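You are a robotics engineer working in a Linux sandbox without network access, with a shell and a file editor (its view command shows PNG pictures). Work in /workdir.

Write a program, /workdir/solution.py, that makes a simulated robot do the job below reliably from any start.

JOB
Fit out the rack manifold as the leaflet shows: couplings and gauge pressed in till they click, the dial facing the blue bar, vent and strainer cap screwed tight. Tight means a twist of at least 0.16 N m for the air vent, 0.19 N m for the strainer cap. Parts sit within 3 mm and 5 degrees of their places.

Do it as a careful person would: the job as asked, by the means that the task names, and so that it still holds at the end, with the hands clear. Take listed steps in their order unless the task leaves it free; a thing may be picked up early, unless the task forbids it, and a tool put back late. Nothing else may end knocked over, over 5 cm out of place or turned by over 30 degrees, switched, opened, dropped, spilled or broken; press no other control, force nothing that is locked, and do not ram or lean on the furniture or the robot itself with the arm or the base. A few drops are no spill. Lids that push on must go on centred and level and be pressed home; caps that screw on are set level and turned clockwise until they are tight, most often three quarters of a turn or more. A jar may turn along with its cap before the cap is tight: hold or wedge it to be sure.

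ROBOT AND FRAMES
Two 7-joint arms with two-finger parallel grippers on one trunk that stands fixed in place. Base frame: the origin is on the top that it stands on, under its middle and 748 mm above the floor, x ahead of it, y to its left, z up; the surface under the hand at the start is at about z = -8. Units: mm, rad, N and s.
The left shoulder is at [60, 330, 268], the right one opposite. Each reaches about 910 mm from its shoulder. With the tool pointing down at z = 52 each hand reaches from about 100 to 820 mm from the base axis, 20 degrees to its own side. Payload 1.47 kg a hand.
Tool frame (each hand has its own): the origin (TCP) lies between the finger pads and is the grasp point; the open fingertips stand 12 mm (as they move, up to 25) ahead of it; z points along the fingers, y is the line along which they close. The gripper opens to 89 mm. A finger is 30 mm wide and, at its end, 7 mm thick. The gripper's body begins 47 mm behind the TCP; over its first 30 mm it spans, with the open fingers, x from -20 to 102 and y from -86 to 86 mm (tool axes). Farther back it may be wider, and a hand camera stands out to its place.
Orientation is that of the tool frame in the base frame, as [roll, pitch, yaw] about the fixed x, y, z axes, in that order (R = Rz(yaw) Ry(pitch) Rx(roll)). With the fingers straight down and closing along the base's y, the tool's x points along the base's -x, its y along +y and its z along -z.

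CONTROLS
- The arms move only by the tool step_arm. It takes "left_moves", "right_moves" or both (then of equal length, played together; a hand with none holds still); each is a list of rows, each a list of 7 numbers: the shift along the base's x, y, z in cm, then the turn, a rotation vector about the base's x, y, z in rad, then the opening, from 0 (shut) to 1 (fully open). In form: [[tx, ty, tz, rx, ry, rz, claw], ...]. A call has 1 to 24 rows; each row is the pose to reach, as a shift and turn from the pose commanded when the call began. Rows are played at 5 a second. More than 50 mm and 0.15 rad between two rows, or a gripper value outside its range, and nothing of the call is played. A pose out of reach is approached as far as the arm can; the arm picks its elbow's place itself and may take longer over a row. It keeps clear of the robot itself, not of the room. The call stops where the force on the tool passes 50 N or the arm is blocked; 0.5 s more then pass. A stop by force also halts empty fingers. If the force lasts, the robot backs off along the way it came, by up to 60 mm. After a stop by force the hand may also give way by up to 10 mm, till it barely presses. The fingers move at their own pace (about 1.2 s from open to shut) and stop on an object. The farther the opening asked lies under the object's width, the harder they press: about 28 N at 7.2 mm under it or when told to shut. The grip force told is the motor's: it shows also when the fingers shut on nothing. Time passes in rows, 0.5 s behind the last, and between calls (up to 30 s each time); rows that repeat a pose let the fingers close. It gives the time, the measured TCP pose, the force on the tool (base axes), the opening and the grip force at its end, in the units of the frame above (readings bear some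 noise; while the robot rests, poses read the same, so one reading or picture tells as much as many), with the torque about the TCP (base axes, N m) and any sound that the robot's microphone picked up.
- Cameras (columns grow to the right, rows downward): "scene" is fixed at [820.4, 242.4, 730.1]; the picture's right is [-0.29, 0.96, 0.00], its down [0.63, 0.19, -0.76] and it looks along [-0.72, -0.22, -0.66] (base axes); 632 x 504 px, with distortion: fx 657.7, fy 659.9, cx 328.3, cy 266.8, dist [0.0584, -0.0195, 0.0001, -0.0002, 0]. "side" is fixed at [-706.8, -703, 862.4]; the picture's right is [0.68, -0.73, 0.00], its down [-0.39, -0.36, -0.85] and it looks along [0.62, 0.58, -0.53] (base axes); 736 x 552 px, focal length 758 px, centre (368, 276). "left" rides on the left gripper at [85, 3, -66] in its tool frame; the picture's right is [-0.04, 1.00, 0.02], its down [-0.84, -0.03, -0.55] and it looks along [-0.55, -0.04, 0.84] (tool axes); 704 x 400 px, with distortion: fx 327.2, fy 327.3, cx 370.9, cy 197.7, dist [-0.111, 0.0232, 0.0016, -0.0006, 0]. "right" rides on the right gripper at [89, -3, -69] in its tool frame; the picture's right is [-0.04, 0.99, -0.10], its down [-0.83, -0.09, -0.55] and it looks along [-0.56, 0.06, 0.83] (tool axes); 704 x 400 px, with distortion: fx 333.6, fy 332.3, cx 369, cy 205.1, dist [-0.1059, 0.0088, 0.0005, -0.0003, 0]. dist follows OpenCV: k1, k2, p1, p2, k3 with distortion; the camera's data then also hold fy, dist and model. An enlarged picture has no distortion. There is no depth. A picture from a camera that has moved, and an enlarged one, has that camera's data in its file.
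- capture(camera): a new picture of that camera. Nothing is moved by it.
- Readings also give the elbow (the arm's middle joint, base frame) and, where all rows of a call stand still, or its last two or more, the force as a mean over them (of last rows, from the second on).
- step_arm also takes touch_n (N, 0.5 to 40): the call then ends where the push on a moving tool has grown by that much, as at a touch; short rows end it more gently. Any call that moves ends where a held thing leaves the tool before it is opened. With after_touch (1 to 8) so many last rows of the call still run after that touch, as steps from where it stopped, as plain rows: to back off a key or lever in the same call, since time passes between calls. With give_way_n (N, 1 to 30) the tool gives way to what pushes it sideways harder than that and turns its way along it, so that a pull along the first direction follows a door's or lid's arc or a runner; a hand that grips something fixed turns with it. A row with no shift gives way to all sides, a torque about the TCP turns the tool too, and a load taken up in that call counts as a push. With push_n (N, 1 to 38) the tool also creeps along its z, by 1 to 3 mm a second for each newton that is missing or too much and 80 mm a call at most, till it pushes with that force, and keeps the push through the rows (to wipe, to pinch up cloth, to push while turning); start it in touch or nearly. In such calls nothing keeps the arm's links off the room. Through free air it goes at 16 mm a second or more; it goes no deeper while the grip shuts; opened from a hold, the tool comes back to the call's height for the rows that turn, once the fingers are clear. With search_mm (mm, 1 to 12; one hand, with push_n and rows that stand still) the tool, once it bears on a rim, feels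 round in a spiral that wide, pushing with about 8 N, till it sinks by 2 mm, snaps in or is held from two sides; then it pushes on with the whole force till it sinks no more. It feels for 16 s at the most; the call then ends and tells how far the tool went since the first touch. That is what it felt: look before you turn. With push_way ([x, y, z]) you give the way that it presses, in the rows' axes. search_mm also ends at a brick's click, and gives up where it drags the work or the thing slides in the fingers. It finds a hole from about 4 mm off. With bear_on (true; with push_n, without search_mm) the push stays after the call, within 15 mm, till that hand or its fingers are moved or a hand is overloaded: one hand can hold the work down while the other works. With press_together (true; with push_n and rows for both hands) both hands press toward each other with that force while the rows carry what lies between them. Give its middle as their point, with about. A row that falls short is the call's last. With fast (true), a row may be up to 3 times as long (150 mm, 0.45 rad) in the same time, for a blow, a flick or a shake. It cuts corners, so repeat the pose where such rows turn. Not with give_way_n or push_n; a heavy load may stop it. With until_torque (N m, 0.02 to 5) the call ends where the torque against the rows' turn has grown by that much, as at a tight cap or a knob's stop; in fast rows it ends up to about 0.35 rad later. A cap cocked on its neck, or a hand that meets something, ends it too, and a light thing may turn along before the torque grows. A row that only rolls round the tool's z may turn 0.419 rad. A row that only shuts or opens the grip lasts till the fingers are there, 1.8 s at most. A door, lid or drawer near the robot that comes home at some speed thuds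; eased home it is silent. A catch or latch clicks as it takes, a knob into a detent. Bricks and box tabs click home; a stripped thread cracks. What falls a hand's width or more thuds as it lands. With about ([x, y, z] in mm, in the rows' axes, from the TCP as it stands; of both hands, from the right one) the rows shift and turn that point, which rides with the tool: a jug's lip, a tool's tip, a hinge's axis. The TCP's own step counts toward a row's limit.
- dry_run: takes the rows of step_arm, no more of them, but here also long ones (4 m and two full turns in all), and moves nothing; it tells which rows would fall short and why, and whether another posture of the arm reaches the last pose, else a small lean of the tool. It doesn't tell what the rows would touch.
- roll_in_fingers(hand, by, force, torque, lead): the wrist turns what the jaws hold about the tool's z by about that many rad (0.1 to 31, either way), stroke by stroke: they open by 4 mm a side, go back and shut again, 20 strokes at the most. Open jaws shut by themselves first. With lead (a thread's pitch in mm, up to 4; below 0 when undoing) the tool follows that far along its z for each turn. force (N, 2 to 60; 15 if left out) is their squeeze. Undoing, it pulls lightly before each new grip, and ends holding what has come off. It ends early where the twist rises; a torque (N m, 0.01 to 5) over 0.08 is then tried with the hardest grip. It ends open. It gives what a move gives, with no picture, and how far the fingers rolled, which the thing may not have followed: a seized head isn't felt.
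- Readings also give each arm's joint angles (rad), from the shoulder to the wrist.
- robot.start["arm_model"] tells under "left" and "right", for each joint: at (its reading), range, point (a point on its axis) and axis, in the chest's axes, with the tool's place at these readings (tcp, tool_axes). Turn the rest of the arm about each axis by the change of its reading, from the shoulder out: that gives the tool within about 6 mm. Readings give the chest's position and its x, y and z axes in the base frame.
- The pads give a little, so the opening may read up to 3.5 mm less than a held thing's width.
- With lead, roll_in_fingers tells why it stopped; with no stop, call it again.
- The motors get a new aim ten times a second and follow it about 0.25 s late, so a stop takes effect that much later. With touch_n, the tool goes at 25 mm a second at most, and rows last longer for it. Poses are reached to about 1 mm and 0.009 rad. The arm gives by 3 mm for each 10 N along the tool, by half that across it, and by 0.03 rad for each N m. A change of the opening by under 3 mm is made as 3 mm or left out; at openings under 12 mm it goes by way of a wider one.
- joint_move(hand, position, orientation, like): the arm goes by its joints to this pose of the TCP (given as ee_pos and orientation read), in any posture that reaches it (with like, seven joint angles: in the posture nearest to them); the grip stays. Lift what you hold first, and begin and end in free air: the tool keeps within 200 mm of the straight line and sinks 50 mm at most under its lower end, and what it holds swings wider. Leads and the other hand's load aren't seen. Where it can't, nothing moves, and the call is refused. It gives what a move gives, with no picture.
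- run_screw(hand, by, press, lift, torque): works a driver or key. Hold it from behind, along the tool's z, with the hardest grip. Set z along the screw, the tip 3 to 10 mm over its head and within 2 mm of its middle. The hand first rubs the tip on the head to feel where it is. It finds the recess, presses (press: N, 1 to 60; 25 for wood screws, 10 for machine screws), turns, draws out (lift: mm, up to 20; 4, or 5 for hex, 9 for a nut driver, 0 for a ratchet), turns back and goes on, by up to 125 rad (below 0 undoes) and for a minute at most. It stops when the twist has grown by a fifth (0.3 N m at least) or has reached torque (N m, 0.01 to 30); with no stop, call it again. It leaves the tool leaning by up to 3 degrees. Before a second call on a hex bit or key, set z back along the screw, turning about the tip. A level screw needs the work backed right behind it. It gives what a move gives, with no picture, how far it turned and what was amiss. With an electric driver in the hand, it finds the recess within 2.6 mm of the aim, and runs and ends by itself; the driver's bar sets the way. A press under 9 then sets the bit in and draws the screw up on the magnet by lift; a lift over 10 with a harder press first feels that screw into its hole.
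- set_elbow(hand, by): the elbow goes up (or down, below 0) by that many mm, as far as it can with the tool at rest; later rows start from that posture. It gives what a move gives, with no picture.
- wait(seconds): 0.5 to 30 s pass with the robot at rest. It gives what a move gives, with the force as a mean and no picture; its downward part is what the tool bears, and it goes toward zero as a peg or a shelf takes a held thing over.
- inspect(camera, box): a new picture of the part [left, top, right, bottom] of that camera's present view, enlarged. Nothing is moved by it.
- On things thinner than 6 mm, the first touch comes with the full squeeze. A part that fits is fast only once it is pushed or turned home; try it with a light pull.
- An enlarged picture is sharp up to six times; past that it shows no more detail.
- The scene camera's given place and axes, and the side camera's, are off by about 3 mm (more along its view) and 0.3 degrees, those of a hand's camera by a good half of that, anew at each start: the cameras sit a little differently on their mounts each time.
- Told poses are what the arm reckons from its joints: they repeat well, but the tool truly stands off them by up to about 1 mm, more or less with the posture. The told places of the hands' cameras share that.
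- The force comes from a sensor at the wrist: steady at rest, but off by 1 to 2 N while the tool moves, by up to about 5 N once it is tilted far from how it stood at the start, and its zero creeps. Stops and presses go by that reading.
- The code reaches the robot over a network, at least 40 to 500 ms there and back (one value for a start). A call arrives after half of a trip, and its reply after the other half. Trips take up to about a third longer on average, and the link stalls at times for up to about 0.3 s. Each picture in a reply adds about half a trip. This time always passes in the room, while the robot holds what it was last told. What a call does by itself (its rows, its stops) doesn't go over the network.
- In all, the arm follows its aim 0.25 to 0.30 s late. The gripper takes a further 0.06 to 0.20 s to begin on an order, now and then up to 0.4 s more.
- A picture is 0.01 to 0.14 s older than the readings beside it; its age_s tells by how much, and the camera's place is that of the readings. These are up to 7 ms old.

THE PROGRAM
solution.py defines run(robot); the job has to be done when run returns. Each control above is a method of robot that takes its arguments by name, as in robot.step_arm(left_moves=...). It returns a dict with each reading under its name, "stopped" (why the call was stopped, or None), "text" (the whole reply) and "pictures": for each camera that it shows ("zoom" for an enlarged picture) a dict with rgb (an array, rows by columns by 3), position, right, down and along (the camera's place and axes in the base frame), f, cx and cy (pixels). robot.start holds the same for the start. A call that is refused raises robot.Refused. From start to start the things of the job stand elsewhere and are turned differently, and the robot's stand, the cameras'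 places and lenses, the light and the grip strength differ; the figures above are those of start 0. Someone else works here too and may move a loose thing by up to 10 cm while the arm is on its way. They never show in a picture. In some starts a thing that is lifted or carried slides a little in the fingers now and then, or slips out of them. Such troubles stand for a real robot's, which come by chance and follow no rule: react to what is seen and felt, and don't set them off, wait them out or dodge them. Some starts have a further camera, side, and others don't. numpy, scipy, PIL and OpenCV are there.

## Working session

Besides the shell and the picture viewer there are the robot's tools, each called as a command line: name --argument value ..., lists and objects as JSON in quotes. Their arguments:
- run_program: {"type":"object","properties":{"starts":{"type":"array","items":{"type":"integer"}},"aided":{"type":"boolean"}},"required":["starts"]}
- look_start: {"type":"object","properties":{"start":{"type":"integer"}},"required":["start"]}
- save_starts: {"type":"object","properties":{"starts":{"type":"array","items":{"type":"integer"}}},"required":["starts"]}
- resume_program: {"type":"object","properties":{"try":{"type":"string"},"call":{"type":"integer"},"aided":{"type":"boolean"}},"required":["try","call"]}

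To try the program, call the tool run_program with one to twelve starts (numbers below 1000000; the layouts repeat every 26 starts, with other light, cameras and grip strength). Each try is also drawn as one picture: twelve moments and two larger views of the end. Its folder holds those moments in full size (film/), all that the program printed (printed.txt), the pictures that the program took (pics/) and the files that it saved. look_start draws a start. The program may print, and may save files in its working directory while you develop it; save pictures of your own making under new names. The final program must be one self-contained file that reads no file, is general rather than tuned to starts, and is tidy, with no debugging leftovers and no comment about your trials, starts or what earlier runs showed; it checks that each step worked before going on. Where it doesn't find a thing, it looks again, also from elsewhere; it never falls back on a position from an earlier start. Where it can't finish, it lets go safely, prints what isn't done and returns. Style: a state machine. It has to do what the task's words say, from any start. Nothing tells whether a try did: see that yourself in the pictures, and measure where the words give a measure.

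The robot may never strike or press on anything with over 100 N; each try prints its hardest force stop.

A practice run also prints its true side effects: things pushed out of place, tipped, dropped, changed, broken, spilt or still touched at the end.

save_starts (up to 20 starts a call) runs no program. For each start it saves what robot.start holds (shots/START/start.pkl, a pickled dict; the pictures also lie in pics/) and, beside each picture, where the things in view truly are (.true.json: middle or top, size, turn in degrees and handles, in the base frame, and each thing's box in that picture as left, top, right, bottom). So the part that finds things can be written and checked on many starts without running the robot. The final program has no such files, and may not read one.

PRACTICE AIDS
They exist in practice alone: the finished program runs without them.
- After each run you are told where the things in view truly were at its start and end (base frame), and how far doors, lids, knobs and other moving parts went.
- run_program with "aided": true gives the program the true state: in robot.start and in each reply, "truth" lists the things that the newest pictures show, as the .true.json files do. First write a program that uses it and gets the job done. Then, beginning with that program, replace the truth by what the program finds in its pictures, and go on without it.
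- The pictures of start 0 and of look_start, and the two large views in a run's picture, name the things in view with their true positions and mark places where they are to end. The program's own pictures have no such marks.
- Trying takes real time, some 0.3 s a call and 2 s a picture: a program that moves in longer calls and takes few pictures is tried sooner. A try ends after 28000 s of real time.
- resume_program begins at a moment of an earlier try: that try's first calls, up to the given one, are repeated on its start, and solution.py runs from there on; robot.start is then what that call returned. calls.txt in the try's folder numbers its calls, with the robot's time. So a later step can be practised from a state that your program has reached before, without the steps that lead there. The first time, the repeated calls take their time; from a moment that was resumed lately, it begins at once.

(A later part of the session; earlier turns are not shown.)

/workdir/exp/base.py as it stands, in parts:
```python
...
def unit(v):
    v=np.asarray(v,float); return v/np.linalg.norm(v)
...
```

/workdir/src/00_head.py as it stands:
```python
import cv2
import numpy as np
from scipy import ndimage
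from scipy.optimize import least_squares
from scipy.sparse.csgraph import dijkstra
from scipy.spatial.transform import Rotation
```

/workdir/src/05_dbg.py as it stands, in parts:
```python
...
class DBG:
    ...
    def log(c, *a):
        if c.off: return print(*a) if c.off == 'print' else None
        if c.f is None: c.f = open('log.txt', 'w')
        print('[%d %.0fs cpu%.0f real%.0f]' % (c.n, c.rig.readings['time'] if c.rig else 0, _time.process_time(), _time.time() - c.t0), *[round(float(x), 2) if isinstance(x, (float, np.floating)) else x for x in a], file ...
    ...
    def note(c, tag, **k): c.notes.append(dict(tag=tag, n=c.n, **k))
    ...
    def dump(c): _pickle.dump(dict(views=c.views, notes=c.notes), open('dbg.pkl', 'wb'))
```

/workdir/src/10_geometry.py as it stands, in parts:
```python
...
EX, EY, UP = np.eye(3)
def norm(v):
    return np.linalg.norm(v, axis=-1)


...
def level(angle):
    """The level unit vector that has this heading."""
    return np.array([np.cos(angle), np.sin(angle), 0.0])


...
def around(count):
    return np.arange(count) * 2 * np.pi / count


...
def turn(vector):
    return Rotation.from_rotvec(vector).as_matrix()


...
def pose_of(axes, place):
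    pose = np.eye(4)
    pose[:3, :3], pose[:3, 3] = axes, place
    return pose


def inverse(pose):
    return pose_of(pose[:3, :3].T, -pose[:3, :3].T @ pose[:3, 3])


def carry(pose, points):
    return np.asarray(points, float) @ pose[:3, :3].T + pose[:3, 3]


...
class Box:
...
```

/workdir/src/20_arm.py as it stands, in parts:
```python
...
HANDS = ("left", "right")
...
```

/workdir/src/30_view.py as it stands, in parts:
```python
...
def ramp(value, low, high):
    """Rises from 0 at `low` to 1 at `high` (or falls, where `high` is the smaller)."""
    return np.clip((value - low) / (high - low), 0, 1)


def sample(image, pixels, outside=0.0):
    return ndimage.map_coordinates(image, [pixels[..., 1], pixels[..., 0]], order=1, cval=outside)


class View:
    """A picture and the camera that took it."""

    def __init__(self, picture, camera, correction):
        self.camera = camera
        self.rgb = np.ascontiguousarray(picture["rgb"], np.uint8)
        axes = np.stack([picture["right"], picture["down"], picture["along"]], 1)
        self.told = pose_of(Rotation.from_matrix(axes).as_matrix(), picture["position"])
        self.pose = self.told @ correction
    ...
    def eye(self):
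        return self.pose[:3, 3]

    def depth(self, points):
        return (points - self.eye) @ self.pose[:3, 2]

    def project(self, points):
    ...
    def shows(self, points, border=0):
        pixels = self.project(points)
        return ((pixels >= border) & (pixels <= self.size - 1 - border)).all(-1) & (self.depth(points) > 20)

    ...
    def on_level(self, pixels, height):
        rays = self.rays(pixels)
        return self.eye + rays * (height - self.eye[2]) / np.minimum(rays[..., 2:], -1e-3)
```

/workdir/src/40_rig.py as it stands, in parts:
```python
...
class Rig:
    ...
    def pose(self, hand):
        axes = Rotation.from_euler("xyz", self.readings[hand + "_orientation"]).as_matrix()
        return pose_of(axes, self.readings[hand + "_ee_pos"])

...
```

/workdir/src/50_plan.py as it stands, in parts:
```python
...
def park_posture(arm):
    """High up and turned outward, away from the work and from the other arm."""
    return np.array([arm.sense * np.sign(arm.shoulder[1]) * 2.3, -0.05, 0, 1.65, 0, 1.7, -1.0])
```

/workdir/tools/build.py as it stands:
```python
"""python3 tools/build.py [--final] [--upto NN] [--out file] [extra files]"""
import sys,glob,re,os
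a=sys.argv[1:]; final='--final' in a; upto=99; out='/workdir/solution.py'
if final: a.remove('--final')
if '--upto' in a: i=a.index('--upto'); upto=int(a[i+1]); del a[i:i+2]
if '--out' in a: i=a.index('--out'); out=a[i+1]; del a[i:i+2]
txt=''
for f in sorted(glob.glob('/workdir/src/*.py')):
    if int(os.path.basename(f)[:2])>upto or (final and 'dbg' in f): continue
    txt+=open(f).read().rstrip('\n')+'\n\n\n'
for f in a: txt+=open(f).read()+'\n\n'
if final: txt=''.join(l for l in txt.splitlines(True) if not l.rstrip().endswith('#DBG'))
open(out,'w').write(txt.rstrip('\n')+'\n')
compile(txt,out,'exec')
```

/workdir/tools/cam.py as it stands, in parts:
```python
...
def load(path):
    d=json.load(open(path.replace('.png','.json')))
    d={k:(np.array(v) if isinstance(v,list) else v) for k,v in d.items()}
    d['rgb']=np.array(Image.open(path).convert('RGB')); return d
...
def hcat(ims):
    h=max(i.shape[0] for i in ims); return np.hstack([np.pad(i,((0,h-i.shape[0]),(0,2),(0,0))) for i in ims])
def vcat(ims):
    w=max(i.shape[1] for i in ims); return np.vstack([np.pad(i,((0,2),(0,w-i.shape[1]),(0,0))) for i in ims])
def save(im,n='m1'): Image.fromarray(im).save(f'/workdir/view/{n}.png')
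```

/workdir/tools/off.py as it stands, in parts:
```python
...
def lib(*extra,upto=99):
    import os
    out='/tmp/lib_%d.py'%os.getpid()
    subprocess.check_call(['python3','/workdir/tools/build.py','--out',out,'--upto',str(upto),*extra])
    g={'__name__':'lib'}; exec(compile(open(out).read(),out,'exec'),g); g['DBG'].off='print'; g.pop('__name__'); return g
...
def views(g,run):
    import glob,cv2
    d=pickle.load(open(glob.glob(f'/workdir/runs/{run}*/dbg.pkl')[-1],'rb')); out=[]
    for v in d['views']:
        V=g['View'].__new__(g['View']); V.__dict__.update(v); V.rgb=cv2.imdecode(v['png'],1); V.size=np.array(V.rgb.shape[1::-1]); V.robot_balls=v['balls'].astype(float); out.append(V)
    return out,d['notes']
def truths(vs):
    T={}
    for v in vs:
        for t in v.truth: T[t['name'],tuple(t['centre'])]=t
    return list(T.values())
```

View /workdir/view/m1.png

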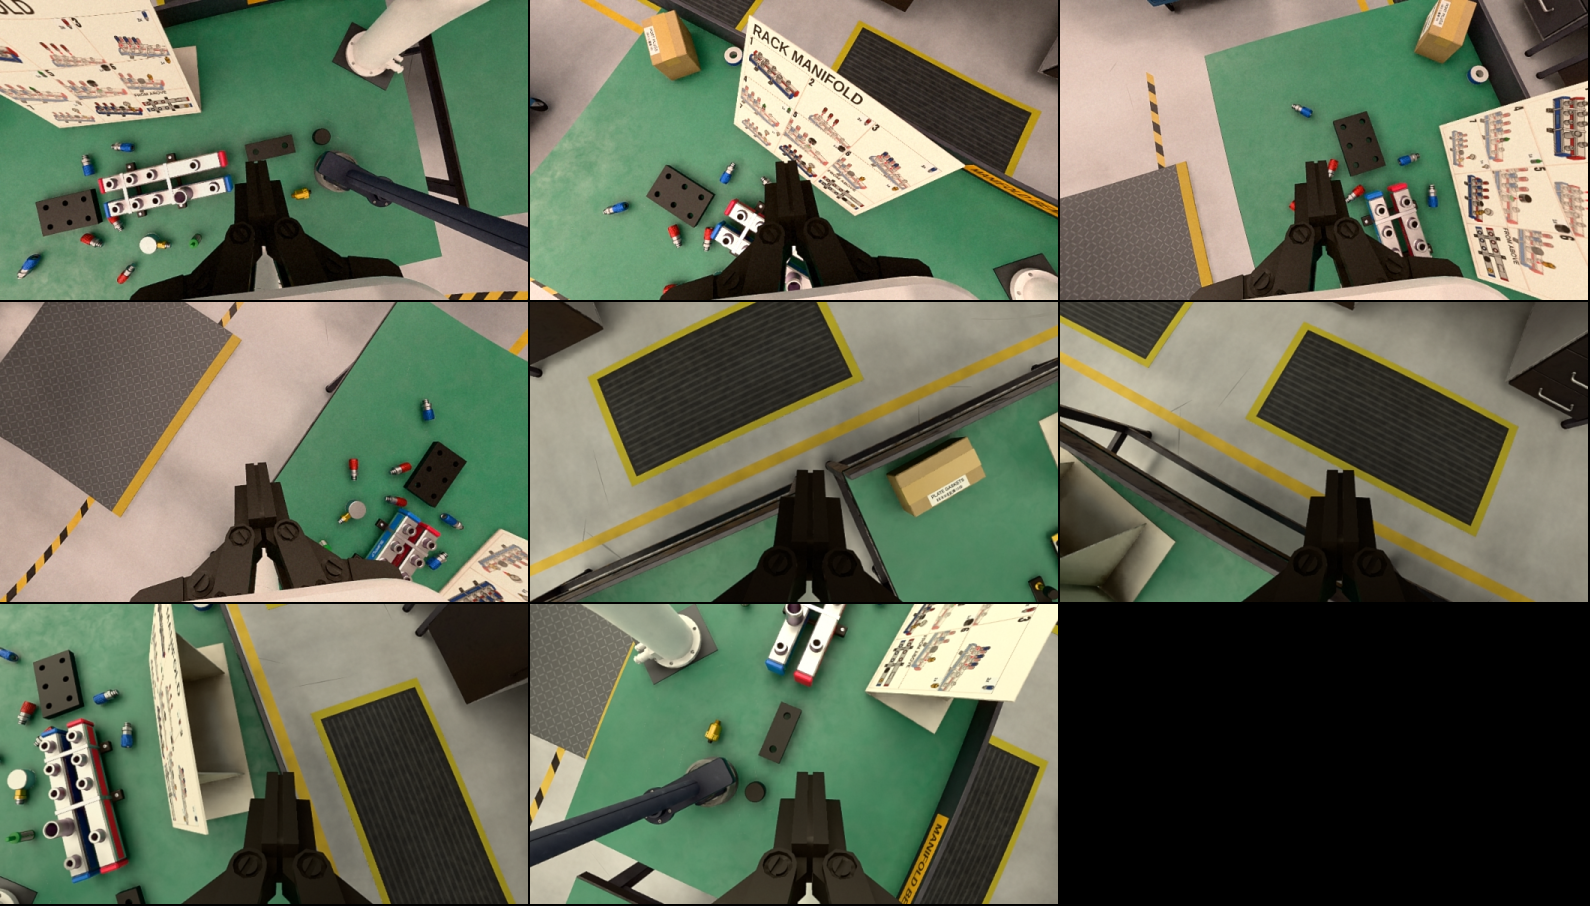

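```bash
cd /workdir && sed -i 's/\* 2.3, -0.05, 0, 1.65, 0, 1.7, -1.0/* 2.3, -0.1, 0, 1.3, 0, 1.9, 0/' src/50_plan.py && cat > src/60_manifold.py <<'EOF'
# ----------------------------------------------------------------------------
# The manifold
# ----------------------------------------------------------------------------
# Its frame lies on the bench: x runs along the bars toward the gauge's end, y toward the red bar.
# Each port: the middle and the radius of its mouth, at scale 1.
PORTS = {
    "red 1": (-100, 30, 60.5, 6.7), "red 2": (-50, 30, 60.5, 6.7), "red 3": (0, 30, 60.5, 6.7),
    "blue 1": (-100, -30, 60.5, 6.7), "blue 2": (-50, -30, 60.5, 6.7), "blue 3": (0, -30, 60.5, 6.7),
    "vent": (137, -30, 60.5, 6.1), "gauge": (105, 30, 60.5, 6.7), "well": (69.5, -30, 84.5, 13.0),
}


class Manifold:
    def __init__(self, x, y, z, yaw, scale):
        self.numbers = np.array([x, y, z, yaw, scale], float)
        self.pose, self.scale = pose_of(turn(yaw * UP), [x, y, z]), scale

    def at(self, points):
        return carry(self.pose, np.asarray(points, float) * self.scale)

    def mouth(self, port):
        return self.at(PORTS[port][:3])

    def box(self, low, high):
        return Box(self.pose, np.multiply(low, self.scale), np.multiply(high, self.scale))


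def dark_spots(view, height):
    """Places on a level plane where the picture shows a small dark hole in a bright rim."""
    pitch = 1.25
    corners = view.on_level(view.size * [[0, 0], [1, 0], [0, 1], [1, 1]], height)[:, :2]
    low, high = (np.clip(bound, [-100, -850], [1050, 850]) for bound in (corners.min(0), corners.max(0)))
    if (high - low).min() < 100:
        return np.empty((0, 2))
    places = lattice(low, high, pitch, height)
    grey = np.log(view.flat(view.grey, places, 255) + 25)
    rim = cv2.morphologyEx(grey, cv2.MORPH_CLOSE, disc(7))
    _, _, stats, centres = cv2.connectedComponentsWithStats(((rim - grey > 0.7) & (rim > 4.7)).astype(np.uint8))
    width, length, area = stats[:, 2:].T * [[pitch], [pitch], [pitch ** 2]]
    good = (np.minimum(width, length) > 7) & (np.maximum(width, length) < 19) & (area > 0.58 * width * length)
    return low + centres[good, ::-1] * pitch


def find_manifold(view, bench):
    """The manifold whose pattern of ports and end caps fits the picture best, and how well it does."""
    height = bench + PORTS["vent"][2]
    spots = dark_spots(view, height) @ [1, 1j]
    model = np.array([complex(u, v) for name, (u, v, _, _) in PORTS.items() if name != "well"])
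    a, b = np.nonzero(~np.eye(len(spots), dtype=bool))
    best, best_score = None, 0.0
    for first, second in ((0, 5), (2, 3), (1, 7), (4, 6)):
        factor = (spots[b] - spots[a]) / (model[second] - model[first])
        fits = np.abs(np.abs(factor) - 1.03) < 0.14
        for origin, stretch in zip((spots[a] - factor * model[first])[fits], factor[fits]):
            misses = np.abs((origin + stretch * model)[:, None] - spots).min(1)
            if (misses < 5).sum() < 5:
                continue
            guess = Manifold(origin.real, origin.imag, height - PORTS["vent"][2] * abs(stretch),
                             np.angle(stretch), abs(stretch))
            score = ramp(misses, 7, 3).sum()
            for colour, v in (("red", 30), ("blue", -30)):
                for u in (-134, 171):
                    cap = guess.at([(u + du, v + dv, 45) for du in (-3, 0, 3) for dv in (-8, 8)])
                    score += sample(view.colour(colour), view.project(cap)).max()
            if score > best_score:
                best, best_score = guess, score
    return best, best_score


def fit_circle(points):
    """Centre, radius and spread of a circle through level points; strays count little."""
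    weights = np.ones(len(points))
    for _ in range(5):
        terms = np.c_[2 * points, np.ones(len(points))] * weights[:, None]
        *centre, rest = np.linalg.lstsq(terms, (points ** 2).sum(1) * weights, rcond=None)[0]
        radius = np.sqrt(max(rest + np.dot(centre, centre), 0))
        misses = np.abs(norm(points - centre) - radius)
        weights = 1 / (1 + (misses / (0.1 + 2 * np.median(misses))) ** 2)
    return np.array(centre), radius, np.percentile(misses, 80)


def see_mouth(view, manifold, port):
    """Where the picture shows the middle of an empty port's mouth, on the mouth's level; or None."""
    centre, radius = manifold.mouth(port), PORTS[port][3] * manifold.scale
    ways = np.array([level(angle) for angle in around(36)])
    steps = np.linspace(0, radius + 7, 60)
    if not view.shows(centre + ways * (radius + 2), 2).all() or unit(view.eye - centre)[2] < 0.6:
        return None
    for _ in range(3):
        rays = sample(view.grey, view.project(centre + ways[:, None] * steps[:, None]))
        dark, bright = np.percentile(rays[:, steps < radius], 25), np.median(rays.max(1))
        edge = dark + 0.3 * (bright - dark)
        first = (rays > edge).argmax(1)
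        rows = np.flatnonzero(first)
        if bright < 1.8 * dark + 20 or len(rows) < 27:
            return None
        before, after = rays[rows, first[rows] - 1], rays[rows, first[rows]]
        reach = steps[1] * (first[rows] - (after - edge) / (after - before))
        shift, found, spread = fit_circle(ways[rows, :2] * reach[:, None])
        centre = centre + [*shift, 0]
    grain = view.depth(centre) / view.focal[0]
    good = abs(found - radius) < 0.8 + 0.8 * grain and spread < 0.2 + 0.25 * grain
    DBG.note("mouth", port=port, r=found / manifold.scale, spread=spread, grain=grain, good=good)  #DBG
    return centre if good and norm(centre - manifold.mouth(port)) < 7 else None


def correction_of(numbers):
    return pose_of(turn(numbers[3:]), numbers[:3])


def adjust(manifold, views):
    """Fits the manifold and the true seat of each camera to the mouths that the pictures show.

    Corrects the views; gives the manifold and the correction of each camera.
    """
    cameras = sorted({view.camera for view in views})
    doubt = np.array([[1.2, 1.2, 1.8, 0.003, 0.003, 0.003]]) * [[1 if camera in HANDS else 2] for camera in cameras]
    corrections = {}
    for _ in range(2):
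        sights = []
        for view in views:
            seen = {port: see_mouth(view, manifold, port) for port in PORTS}
            seen = {port: place for port, place in seen.items() if place is not None}
            if len(seen) >= 3:
                sights.append((view, np.array([PORTS[port][:3] for port in seen]),
                               unit(carry(inverse(view.pose), list(seen.values())))))

        def misfit(numbers):
            guess, seats = Manifold(*numbers[:5]), numbers[5:].reshape(-1, 6)
            rows = [seats.ravel(), (numbers[:5] - manifold.numbers) / [20, 20, 20, 0.1, 0.1]]
            for view, mouths, rays in sights:
                k = cameras.index(view.camera)
                local = carry(inverse(view.told @ correction_of(seats[k] * doubt[k])), guess.at(mouths))
                miss = local - rays * norm(local)[:, None]
                noise = 0.12 + 0.25 * local[:, 2].mean() / view.focal[0]
                rows += [(miss - miss.mean(0)).ravel() / noise, miss.mean(0) / (0.15 + 0.001 * norm(local).mean())]
                view.miss = miss @ view.told[:3, :3].T; view.mouths = mouths  #DBG
            return np.concatenate(rows)

        start = np.r_[manifold.numbers, np.zeros(doubt.size)]
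        numbers = least_squares(misfit, start, loss="soft_l1", f_scale=1.5, x_scale="jac", max_nfev=15).x
        manifold = Manifold(*numbers[:5])
        corrections = dict(zip(cameras, map(correction_of, numbers[5:].reshape(-1, 6) * doubt)))
        for view in views:
            view.pose = view.told @ corrections[view.camera]
    return manifold, corrections
EOF
python3 - <<'EOF'
p='/workdir/src/30_view.py'; s=open(p).read()
s=s.replace('''class View:''','''def disc(radius):
    return cv2.getStructuringElement(cv2.MORPH_ELLIPSE, (2 * radius + 1,) * 2)


def lattice(low, high, pitch, height):
    """Level grid of places; its rows run along x, its columns along y."""
    x, y = np.meshgrid(np.arange(low[0], high[0], pitch), np.arange(low[1], high[1], pitch), indexing="ij")
    return np.stack([x, y, np.full_like(x, height)], -1)


class View:''')
s=s.rstrip('\n')+'''

    def flat(self, image, places, outside=0.0):
        """The values of an image of this view at a grid of places."""
        pixels = self.project(places).astype(np.float32)
        pixels[self.depth(places) < 20] = -9
        return cv2.remap(image, pixels, None, cv2.INTER_LINEAR, borderValue=outside)

    @cached_property
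    def grey(self):
        return self.rgb.mean(2, dtype=np.float32)

    def colour(self, name):
        red, green, blue = np.moveaxis(np.log(self.rgb + np.float32(12)), -1, 0)
        if name == "red":
            return ramp(red - np.maximum(green, blue), 0.4, 0.7)
        return ramp(blue - green, 0.2, 0.4) * ramp(blue - red, 0.3, 0.6)
'''
open(p,'w').write(s)
p='/workdir/src/00_head.py'; s=open(p).read(); open(p,'w').write('from functools import cached_property\n\n'+s)
EOF
cat > /tmp/t.py <<'EOF'
import sys,glob,re,time; sys.path.insert(0,'/workdir/tools')
from off import *
g=lib(); globals().update(g); res={}; out={}
for r in sorted(glob.glob('/workdir/runs/025*')):
    vs,_=views(g,r.split('/')[-1]); t=time.time()
    f=[find_manifold(v,-6) for v in vs]; t1=time.time()-t
    k=np.argmax([s for _,s in f]); m=f[k][0]
    m,c=adjust(m,vs); z=[t['foot_top_z'][0] for t in truths(vs) if 'cap' in t['name']][0]; L=[t['size'] for t in truths(vs) if 'gauge' in t['name']][0][2]
    print(r[-3:],' '.join('%.1f%s'%(s,'' if a is None or norm(a.numbers[:2]-m.numbers[:2])<20 else '!') for a,s in f if s),m.numbers,'z',z,'L',L,'t %.1f %.1f'%(t1,time.time()-t-t1))
    out[int(r[-3:])]=m.numbers,c
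    for v in vs:
        if hasattr(v,'miss') and v.camera in HANDS:
            for p,e in zip(v.mouths,(v.miss-v.miss.mean(0))@m.pose[:3,:3]): res.setdefault(tuple(p),[]).append(e)
for p,e in res.items(): print(np.array(p),len(e),np.mean(e,0),np.std(e,0))
pickle.dump(out,open('/workdir/tools/manifolds.pkl','wb'))
EOF
python3 /tmp/t.py
```

```text
105 12.0 10.0 12.0 10.0! 8.0 8.0 9.0 12.0 [ 299.6  -303.86   -5.39   -1.65    1.02] z -9.0 L 78.0 t 3.1 0.7
107 9.0 7.0 12.0 8.0 9.0 11.0 12.0 [ 264.86 -292.14   -5.37   -1.68    1.02] z -6.0 L 78.0 t 2.7 0.6
108 12.0 12.0 11.9 11.0 12.0 12.0 12.0 12.0 [ 277.07 -206.88  -10.69   -1.69    1.04] z -10.0 L 80.0 t 3.1 0.7
110 12.0 12.0 10.0 11.0 12.0 12.0 12.0 12.0 12.0 11.0 [519.65 -11.43  -8.95   3.11   1.05] z -7.0 L 79.0 t 2.9 0.5
111 12.0 12.0 9.0 7.0 12.0 12.0 12.0 [ 269.93 -106.24   -3.93   -0.88    1.01] z -5.0 L 78.0 t 2.8 0.9
115 12.0 12.0 12.0 8.0 12.0 12.0 12.0 12.0 [ 293.7  -210.58   -1.92   -1.54    1.04] z 0.0 L 79.0 t 3.4 1.2
117 10.9 8.0 11.0 12.0 12.0 7.0 12.0 9.0 12.0 12.0 [377.2  206.4   -3.53  -2.41   1.04] z -4.0 L 80.0 t 3.1 1.0
119 11.0 12.0 8.0 12.0 12.0 12.0 12.0 [ 319.76 -183.2   -13.32   -1.58    1.09] z -2.0 L 82.0 t 2.7 0.4
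120 12.0 7.0 12.0 12.0 7.0 12.0 12.0 12.0 12.0 [ 413.07 -207.04  -12.35   -0.79    1.11] z -2.0 L 84.0 t 2.5 0.3
123 11.8 8.0 12.0 12.0 7.0 7.0 12.0 12.0 12.0 [396.95 246.23  -3.19  -2.44   1.07] z -2.0 L 82.0 t 3.1 0.7
125 10.0 9.0 12.0 12.0 9.9 10.0 [ 342.83 -159.44   -5.25   -0.88    1.07] z -7.0 L 82.0 t 3.2 0.6
129 12.0 7.0 12.0 10.0 12.0 12.0 12.0 12.0 [ 326.13 -143.27   -0.99   -1.46    1.07] z -5.0 L 82.0 t 3.1 0.8
[-100.    30.    60.5] 30 [ 0.08 -0.03  0.01] [0.1  0.1  0.06]
[-100.   -30.    60.5] 30 [ 0.03  0.06 -0.02] [0.11 0.12 0.1 ]
[-50.  -30.   60.5] 31 [-0.01  0.05 -0.02] [0.12 0.12 0.06]
[  0.  -30.   60.5] 28 [-0.13  0.09 -0.06] [0.13 0.11 0.08]
[-50.   30.   60.5] 31 [-0.03 -0.04  0.  ] [0.15 0.09 0.05]
[ 0.  30.  60.5] 29 [-0.15  0.02 -0.01] [0.11 0.13 0.09]
[137.  -30.   60.5] 16 [ 0.09  0.09 -0.11] [0.18 0.16 0.14]
[105.   30.   60.5] 20 [-0.02 -0.07 -0.03] [0.19 0.13 0.08]
[ 69.5 -30.   84.5] 11 [ 0.45 -0.37  0.5 ] [0.64 0.54 0.47]
```

```bash
cd /workdir && python3 - <<'EOF'
p='/workdir/src/60_manifold.py'; s=open(p).read()
s=s.replace('''def adjust(manifold, views):
    """Fits the manifold and the true seat of each camera to the mouths that the pictures show.

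''','''def adjust(manifold, views, glimpses):
    """Fits the manifold and the true seat of each camera to the mouths that the pictures show.

    `glimpses` holds, for some views, the manifold as that view alone suggests it.
''')
s=s.replace("seen = {port: see_mouth(view, manifold, port) for port in PORTS}","seen = {port: see_mouth(view, glimpses.get(view, manifold), port) for port in PORTS}")
s=s.replace("        manifold = Manifold(*numbers[:5])\n","        manifold, glimpses = Manifold(*numbers[:5]), {}\n")
open(p,'w').write(s)
p='/tmp/t.py'; s=open(p).read()
s=s.replace("m,c=adjust(m,vs)","m,c=adjust(m,vs,{v:a for v,(a,s) in zip(vs,f) if s and norm(a.numbers[:2]-m.numbers[:2])<25})")
open(p,'w').write(s)
EOF
python3 /tmp/t.py | sed 's/ [0-9. !]* \[/ [/' | head -12; cat > /tmp/c.py <<'EOF'
import sys,glob,re,time; sys.path.insert(0,'/workdir/tools')
from off import *; from cam import save,hcat,vcat
g=lib(); globals().update(g); MM=pickle.load(open('/workdir/tools/manifolds.pkl','rb')); S={}; rows=[]
for r in sorted(glob.glob('/workdir/runs/025*')):
    vs,_=views(g,r.split('/')[-1]); n,c=MM[int(r[-3:])]; m=Manifold(*n); T=truths(vs); row={}
    for v in vs:
        if v.camera not in HANDS: continue
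        v.pose=v.told@c[v.camera]; lg=np.log(v.rgb+12.)
        col=lambda p: np.stack([sample(lg[...,k],v.project(np.atleast_2d(p))) for k in range(3)],-1)
        ch=lambda x: np.array([x[0]-x[1],x[2]-x[1],x[1]])
        for t in v.truth:
            p=np.array(t['centre']); a=level(np.radians(t['yaw'])); nm=t['name'][:4]
            if nm in('mani','thre','part') or not v.shows(p,30) or unit(v.eye-p)[2]<.75: continue
            tab=ch(np.median(col([p*[1,1,0]+UP*n[2]+45*level(q) for q in around(30)]),0))
            if tab[0]>-.25: continue
            q={'blue':p-a*14,'red ':p-a*14,'mesh':p+UP*14,'push':p-level(np.radians(t['yaw']+90))*16}.get(nm,p)
            x=ch(col(q)[0]); S.setdefault(nm,[]).append(np.r_[x,x-tab]); S.setdefault('tab',[]).append(np.r_[tab,tab*0])
            u=v.project(p); row[nm]=cv2.resize(cv2.getRectSubPix(v.rgb,(56,56),tuple(u)),None,fx=2,fy=2,interpolation=cv2.INTER_CUBIC)
    rows.append(vcat([row.get(k,np.zeros((112,112,3),np.uint8)) for k in('blue','red ','mesh','stra','air ','push')]))
for k,x in S.items(): print(k,len(x)); print(np.percentile(x,[3,15,50,85,97],0).T)
save(hcat(rows))
EOF
rm -f view/*; python3 /tmp/c.py | tr -d '[]' | paste -sd'|||||| \n' | cut -c1-900
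```

```text
105 [ 299.6  -303.86   -5.39   -1.65    1.02] z -9.0 L 78.0 t 2.4 0.8
107 [ 264.82 -292.16   -5.2    -1.68    1.02] z -6.0 L 78.0 t 3.3 0.9
108 [ 277.09 -206.94  -10.82   -1.69    1.04] z -10.0 L 80.0 t 3.0 0.7
110 [533.67 -10.55  -8.31   3.11   1.03] z -7.0 L 79.0 t 3.0 1.1
111 [ 269.94 -106.24   -3.93   -0.88    1.01] z -5.0 L 78.0 t 2.9 0.9
115 [ 293.71 -210.58   -1.94   -1.54    1.04] z 0.0 L 79.0 t 2.9 1.1
117 [377.2  206.4   -3.53  -2.41   1.04] z -4.0 L 80.0 t 3.4 1.2
119 [ 324.84 -185.13    1.45   -1.58    1.07] z -2.0 L 82.0 t 3.0 0.9
120 [ 399.68 -201.74   -0.92   -0.79    1.09] z -2.0 L 84.0 t 2.5 1.0
123 [397.06 246.2   -3.53  -2.44   1.07] z -2.0 L 82.0 t 2.7 0.9
125 [ 342.83 -159.44   -5.25   -0.88    1.07] z -7.0 L 82.0 t 2.8 0.6
129 [ 326.6  -144.38   -2.5    -1.46    1.07] z -5.0 L 82.0 t 2.6 0.9
mesh 32|-2.07 -1.79 -1.34 -0.67 -0.54| -1.18 -0.88 -0.65 -0.44 -0.39|  4.27  4.51  4.81  5.11  5.19| -1.66 -1.25 -0.79 -0.27 -0.15| -1.12 -0.75 -0.6  -0.41 -0.28| -0.61 -0.47 -0.09  0.16  0.35 tab 353
-0.74 -0.61 -0.47 -0.35 -0.28| -0.29 -0.21 -0.07  0.07  0.1 |  4.66  4.78  4.94  5.09  5.21| -0.   -0.    0.    0.    0.  | -0.    0.    0.    0.    0.  |  0.    0.    0.    0.    0.  |stra 21 -0.05  0.01  0.06  0.12  0.18
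 -0.21 -0.    0.04  0.1   0.15|  3.47  3.76  4.05  4.33  4.45|  0.43  0.49  0.56  0.65  0.74| -0.04  0.05  0.11  0.22  0.28| -1.36 -1.12 -0.91 -0.69 -0.63|push 34|-0.07 -0.03  0.02  0.09  0.11  -0.08 -0.03  0.01  0.09  0.14
  4.5   4.78  5.21  5.48  5.56|  0.27  0.36  0.46  0.67  0.75| -0.02  0.    0.11  0.21  0.23| -0.39 -0.02  0.25  0.55  0.66|blue 114|-1.99 -1.5  -1.12 -0.84 -0.45|  0.28  0.56  0.64  0.8   0.88   4.08  4.42  4.59  4.78  4.89
 -1.41 -1.09 -0.68 -0.33  0.09|  0.31  0.54  0.77  0.87  0.96| -0.75 -0.57 -0.36 -0.19 -0.11|red  114| 0.19  1.42  1.62  2.    2.63| -1.12 -0.77 -0.1   0.3   0.48|  2.75  3.09  3.61  3.91  4.16   0.67  1.85  2.15  2.53  3.12
 -1.11 -0.79  0.05  0.43  0.67| -2.36 -1.76 -1.33 -1.04 -0.67|air  38| 0.13  0.18  0.24  0.31  0.41| -2.37 -2.22 -1.41 -0.85 -0.67|  4.58  4.78  5.05  5.26  5.38|  0.48  0.58  0.74  0.89  0.97  -2.23 -2.02 -1.39 -0.77 -0.62
 -0.36 -0.25  0.17  0.37  0.46
```

View /workdir/view/m1.png

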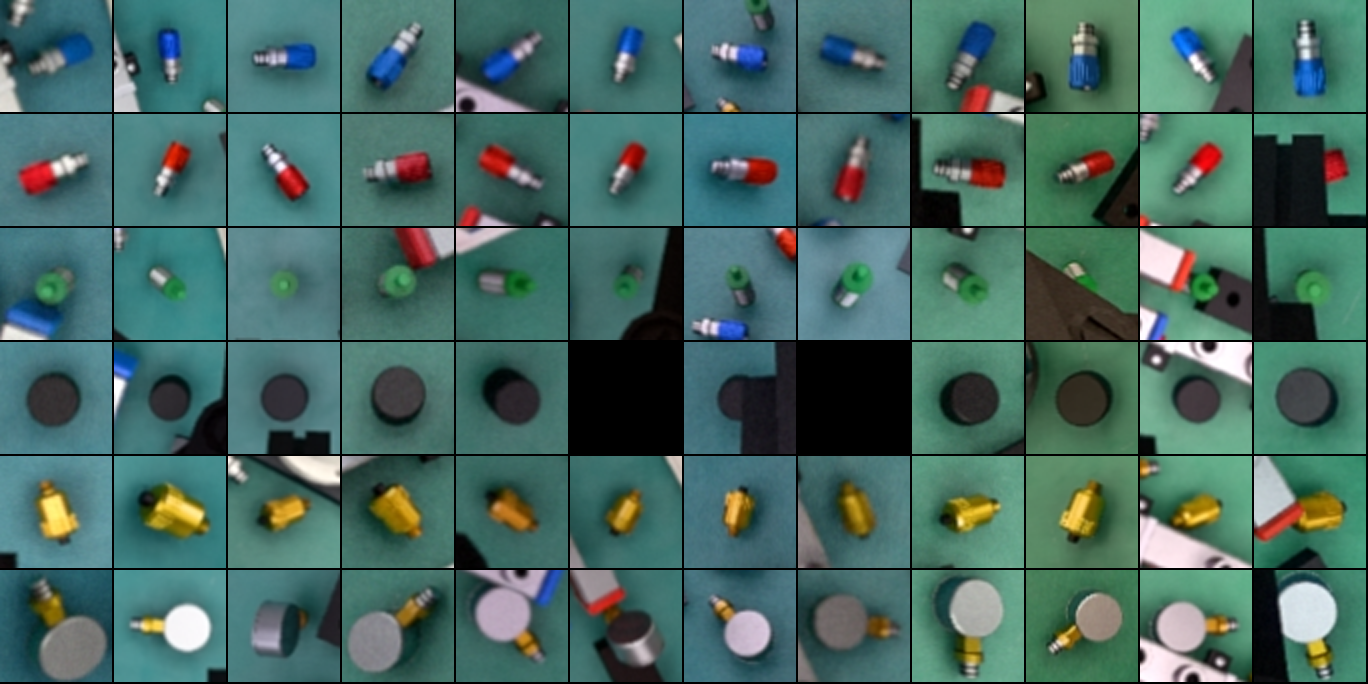

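```bash
cd /workdir && rm -f view/*; python3 - <<'EOF'
import sys; sys.path.insert(0,'/workdir/tools')
from cam import *
d='/workdir/runs/'
C=lambda n: cv2.resize(load(d+n+'.png')['rgb'][60:340,250:490],None,fx=1.3,fy=1.3,interpolation=cv2.INTER_CUBIC)
save(hcat([C('019_start0/pics/128_right'),C('019_start0/pics/132_right'),C('018_start0/pics/081_left'),C('014_start0/pics/032_left')]))
EOF
```

```text
(no output)
```

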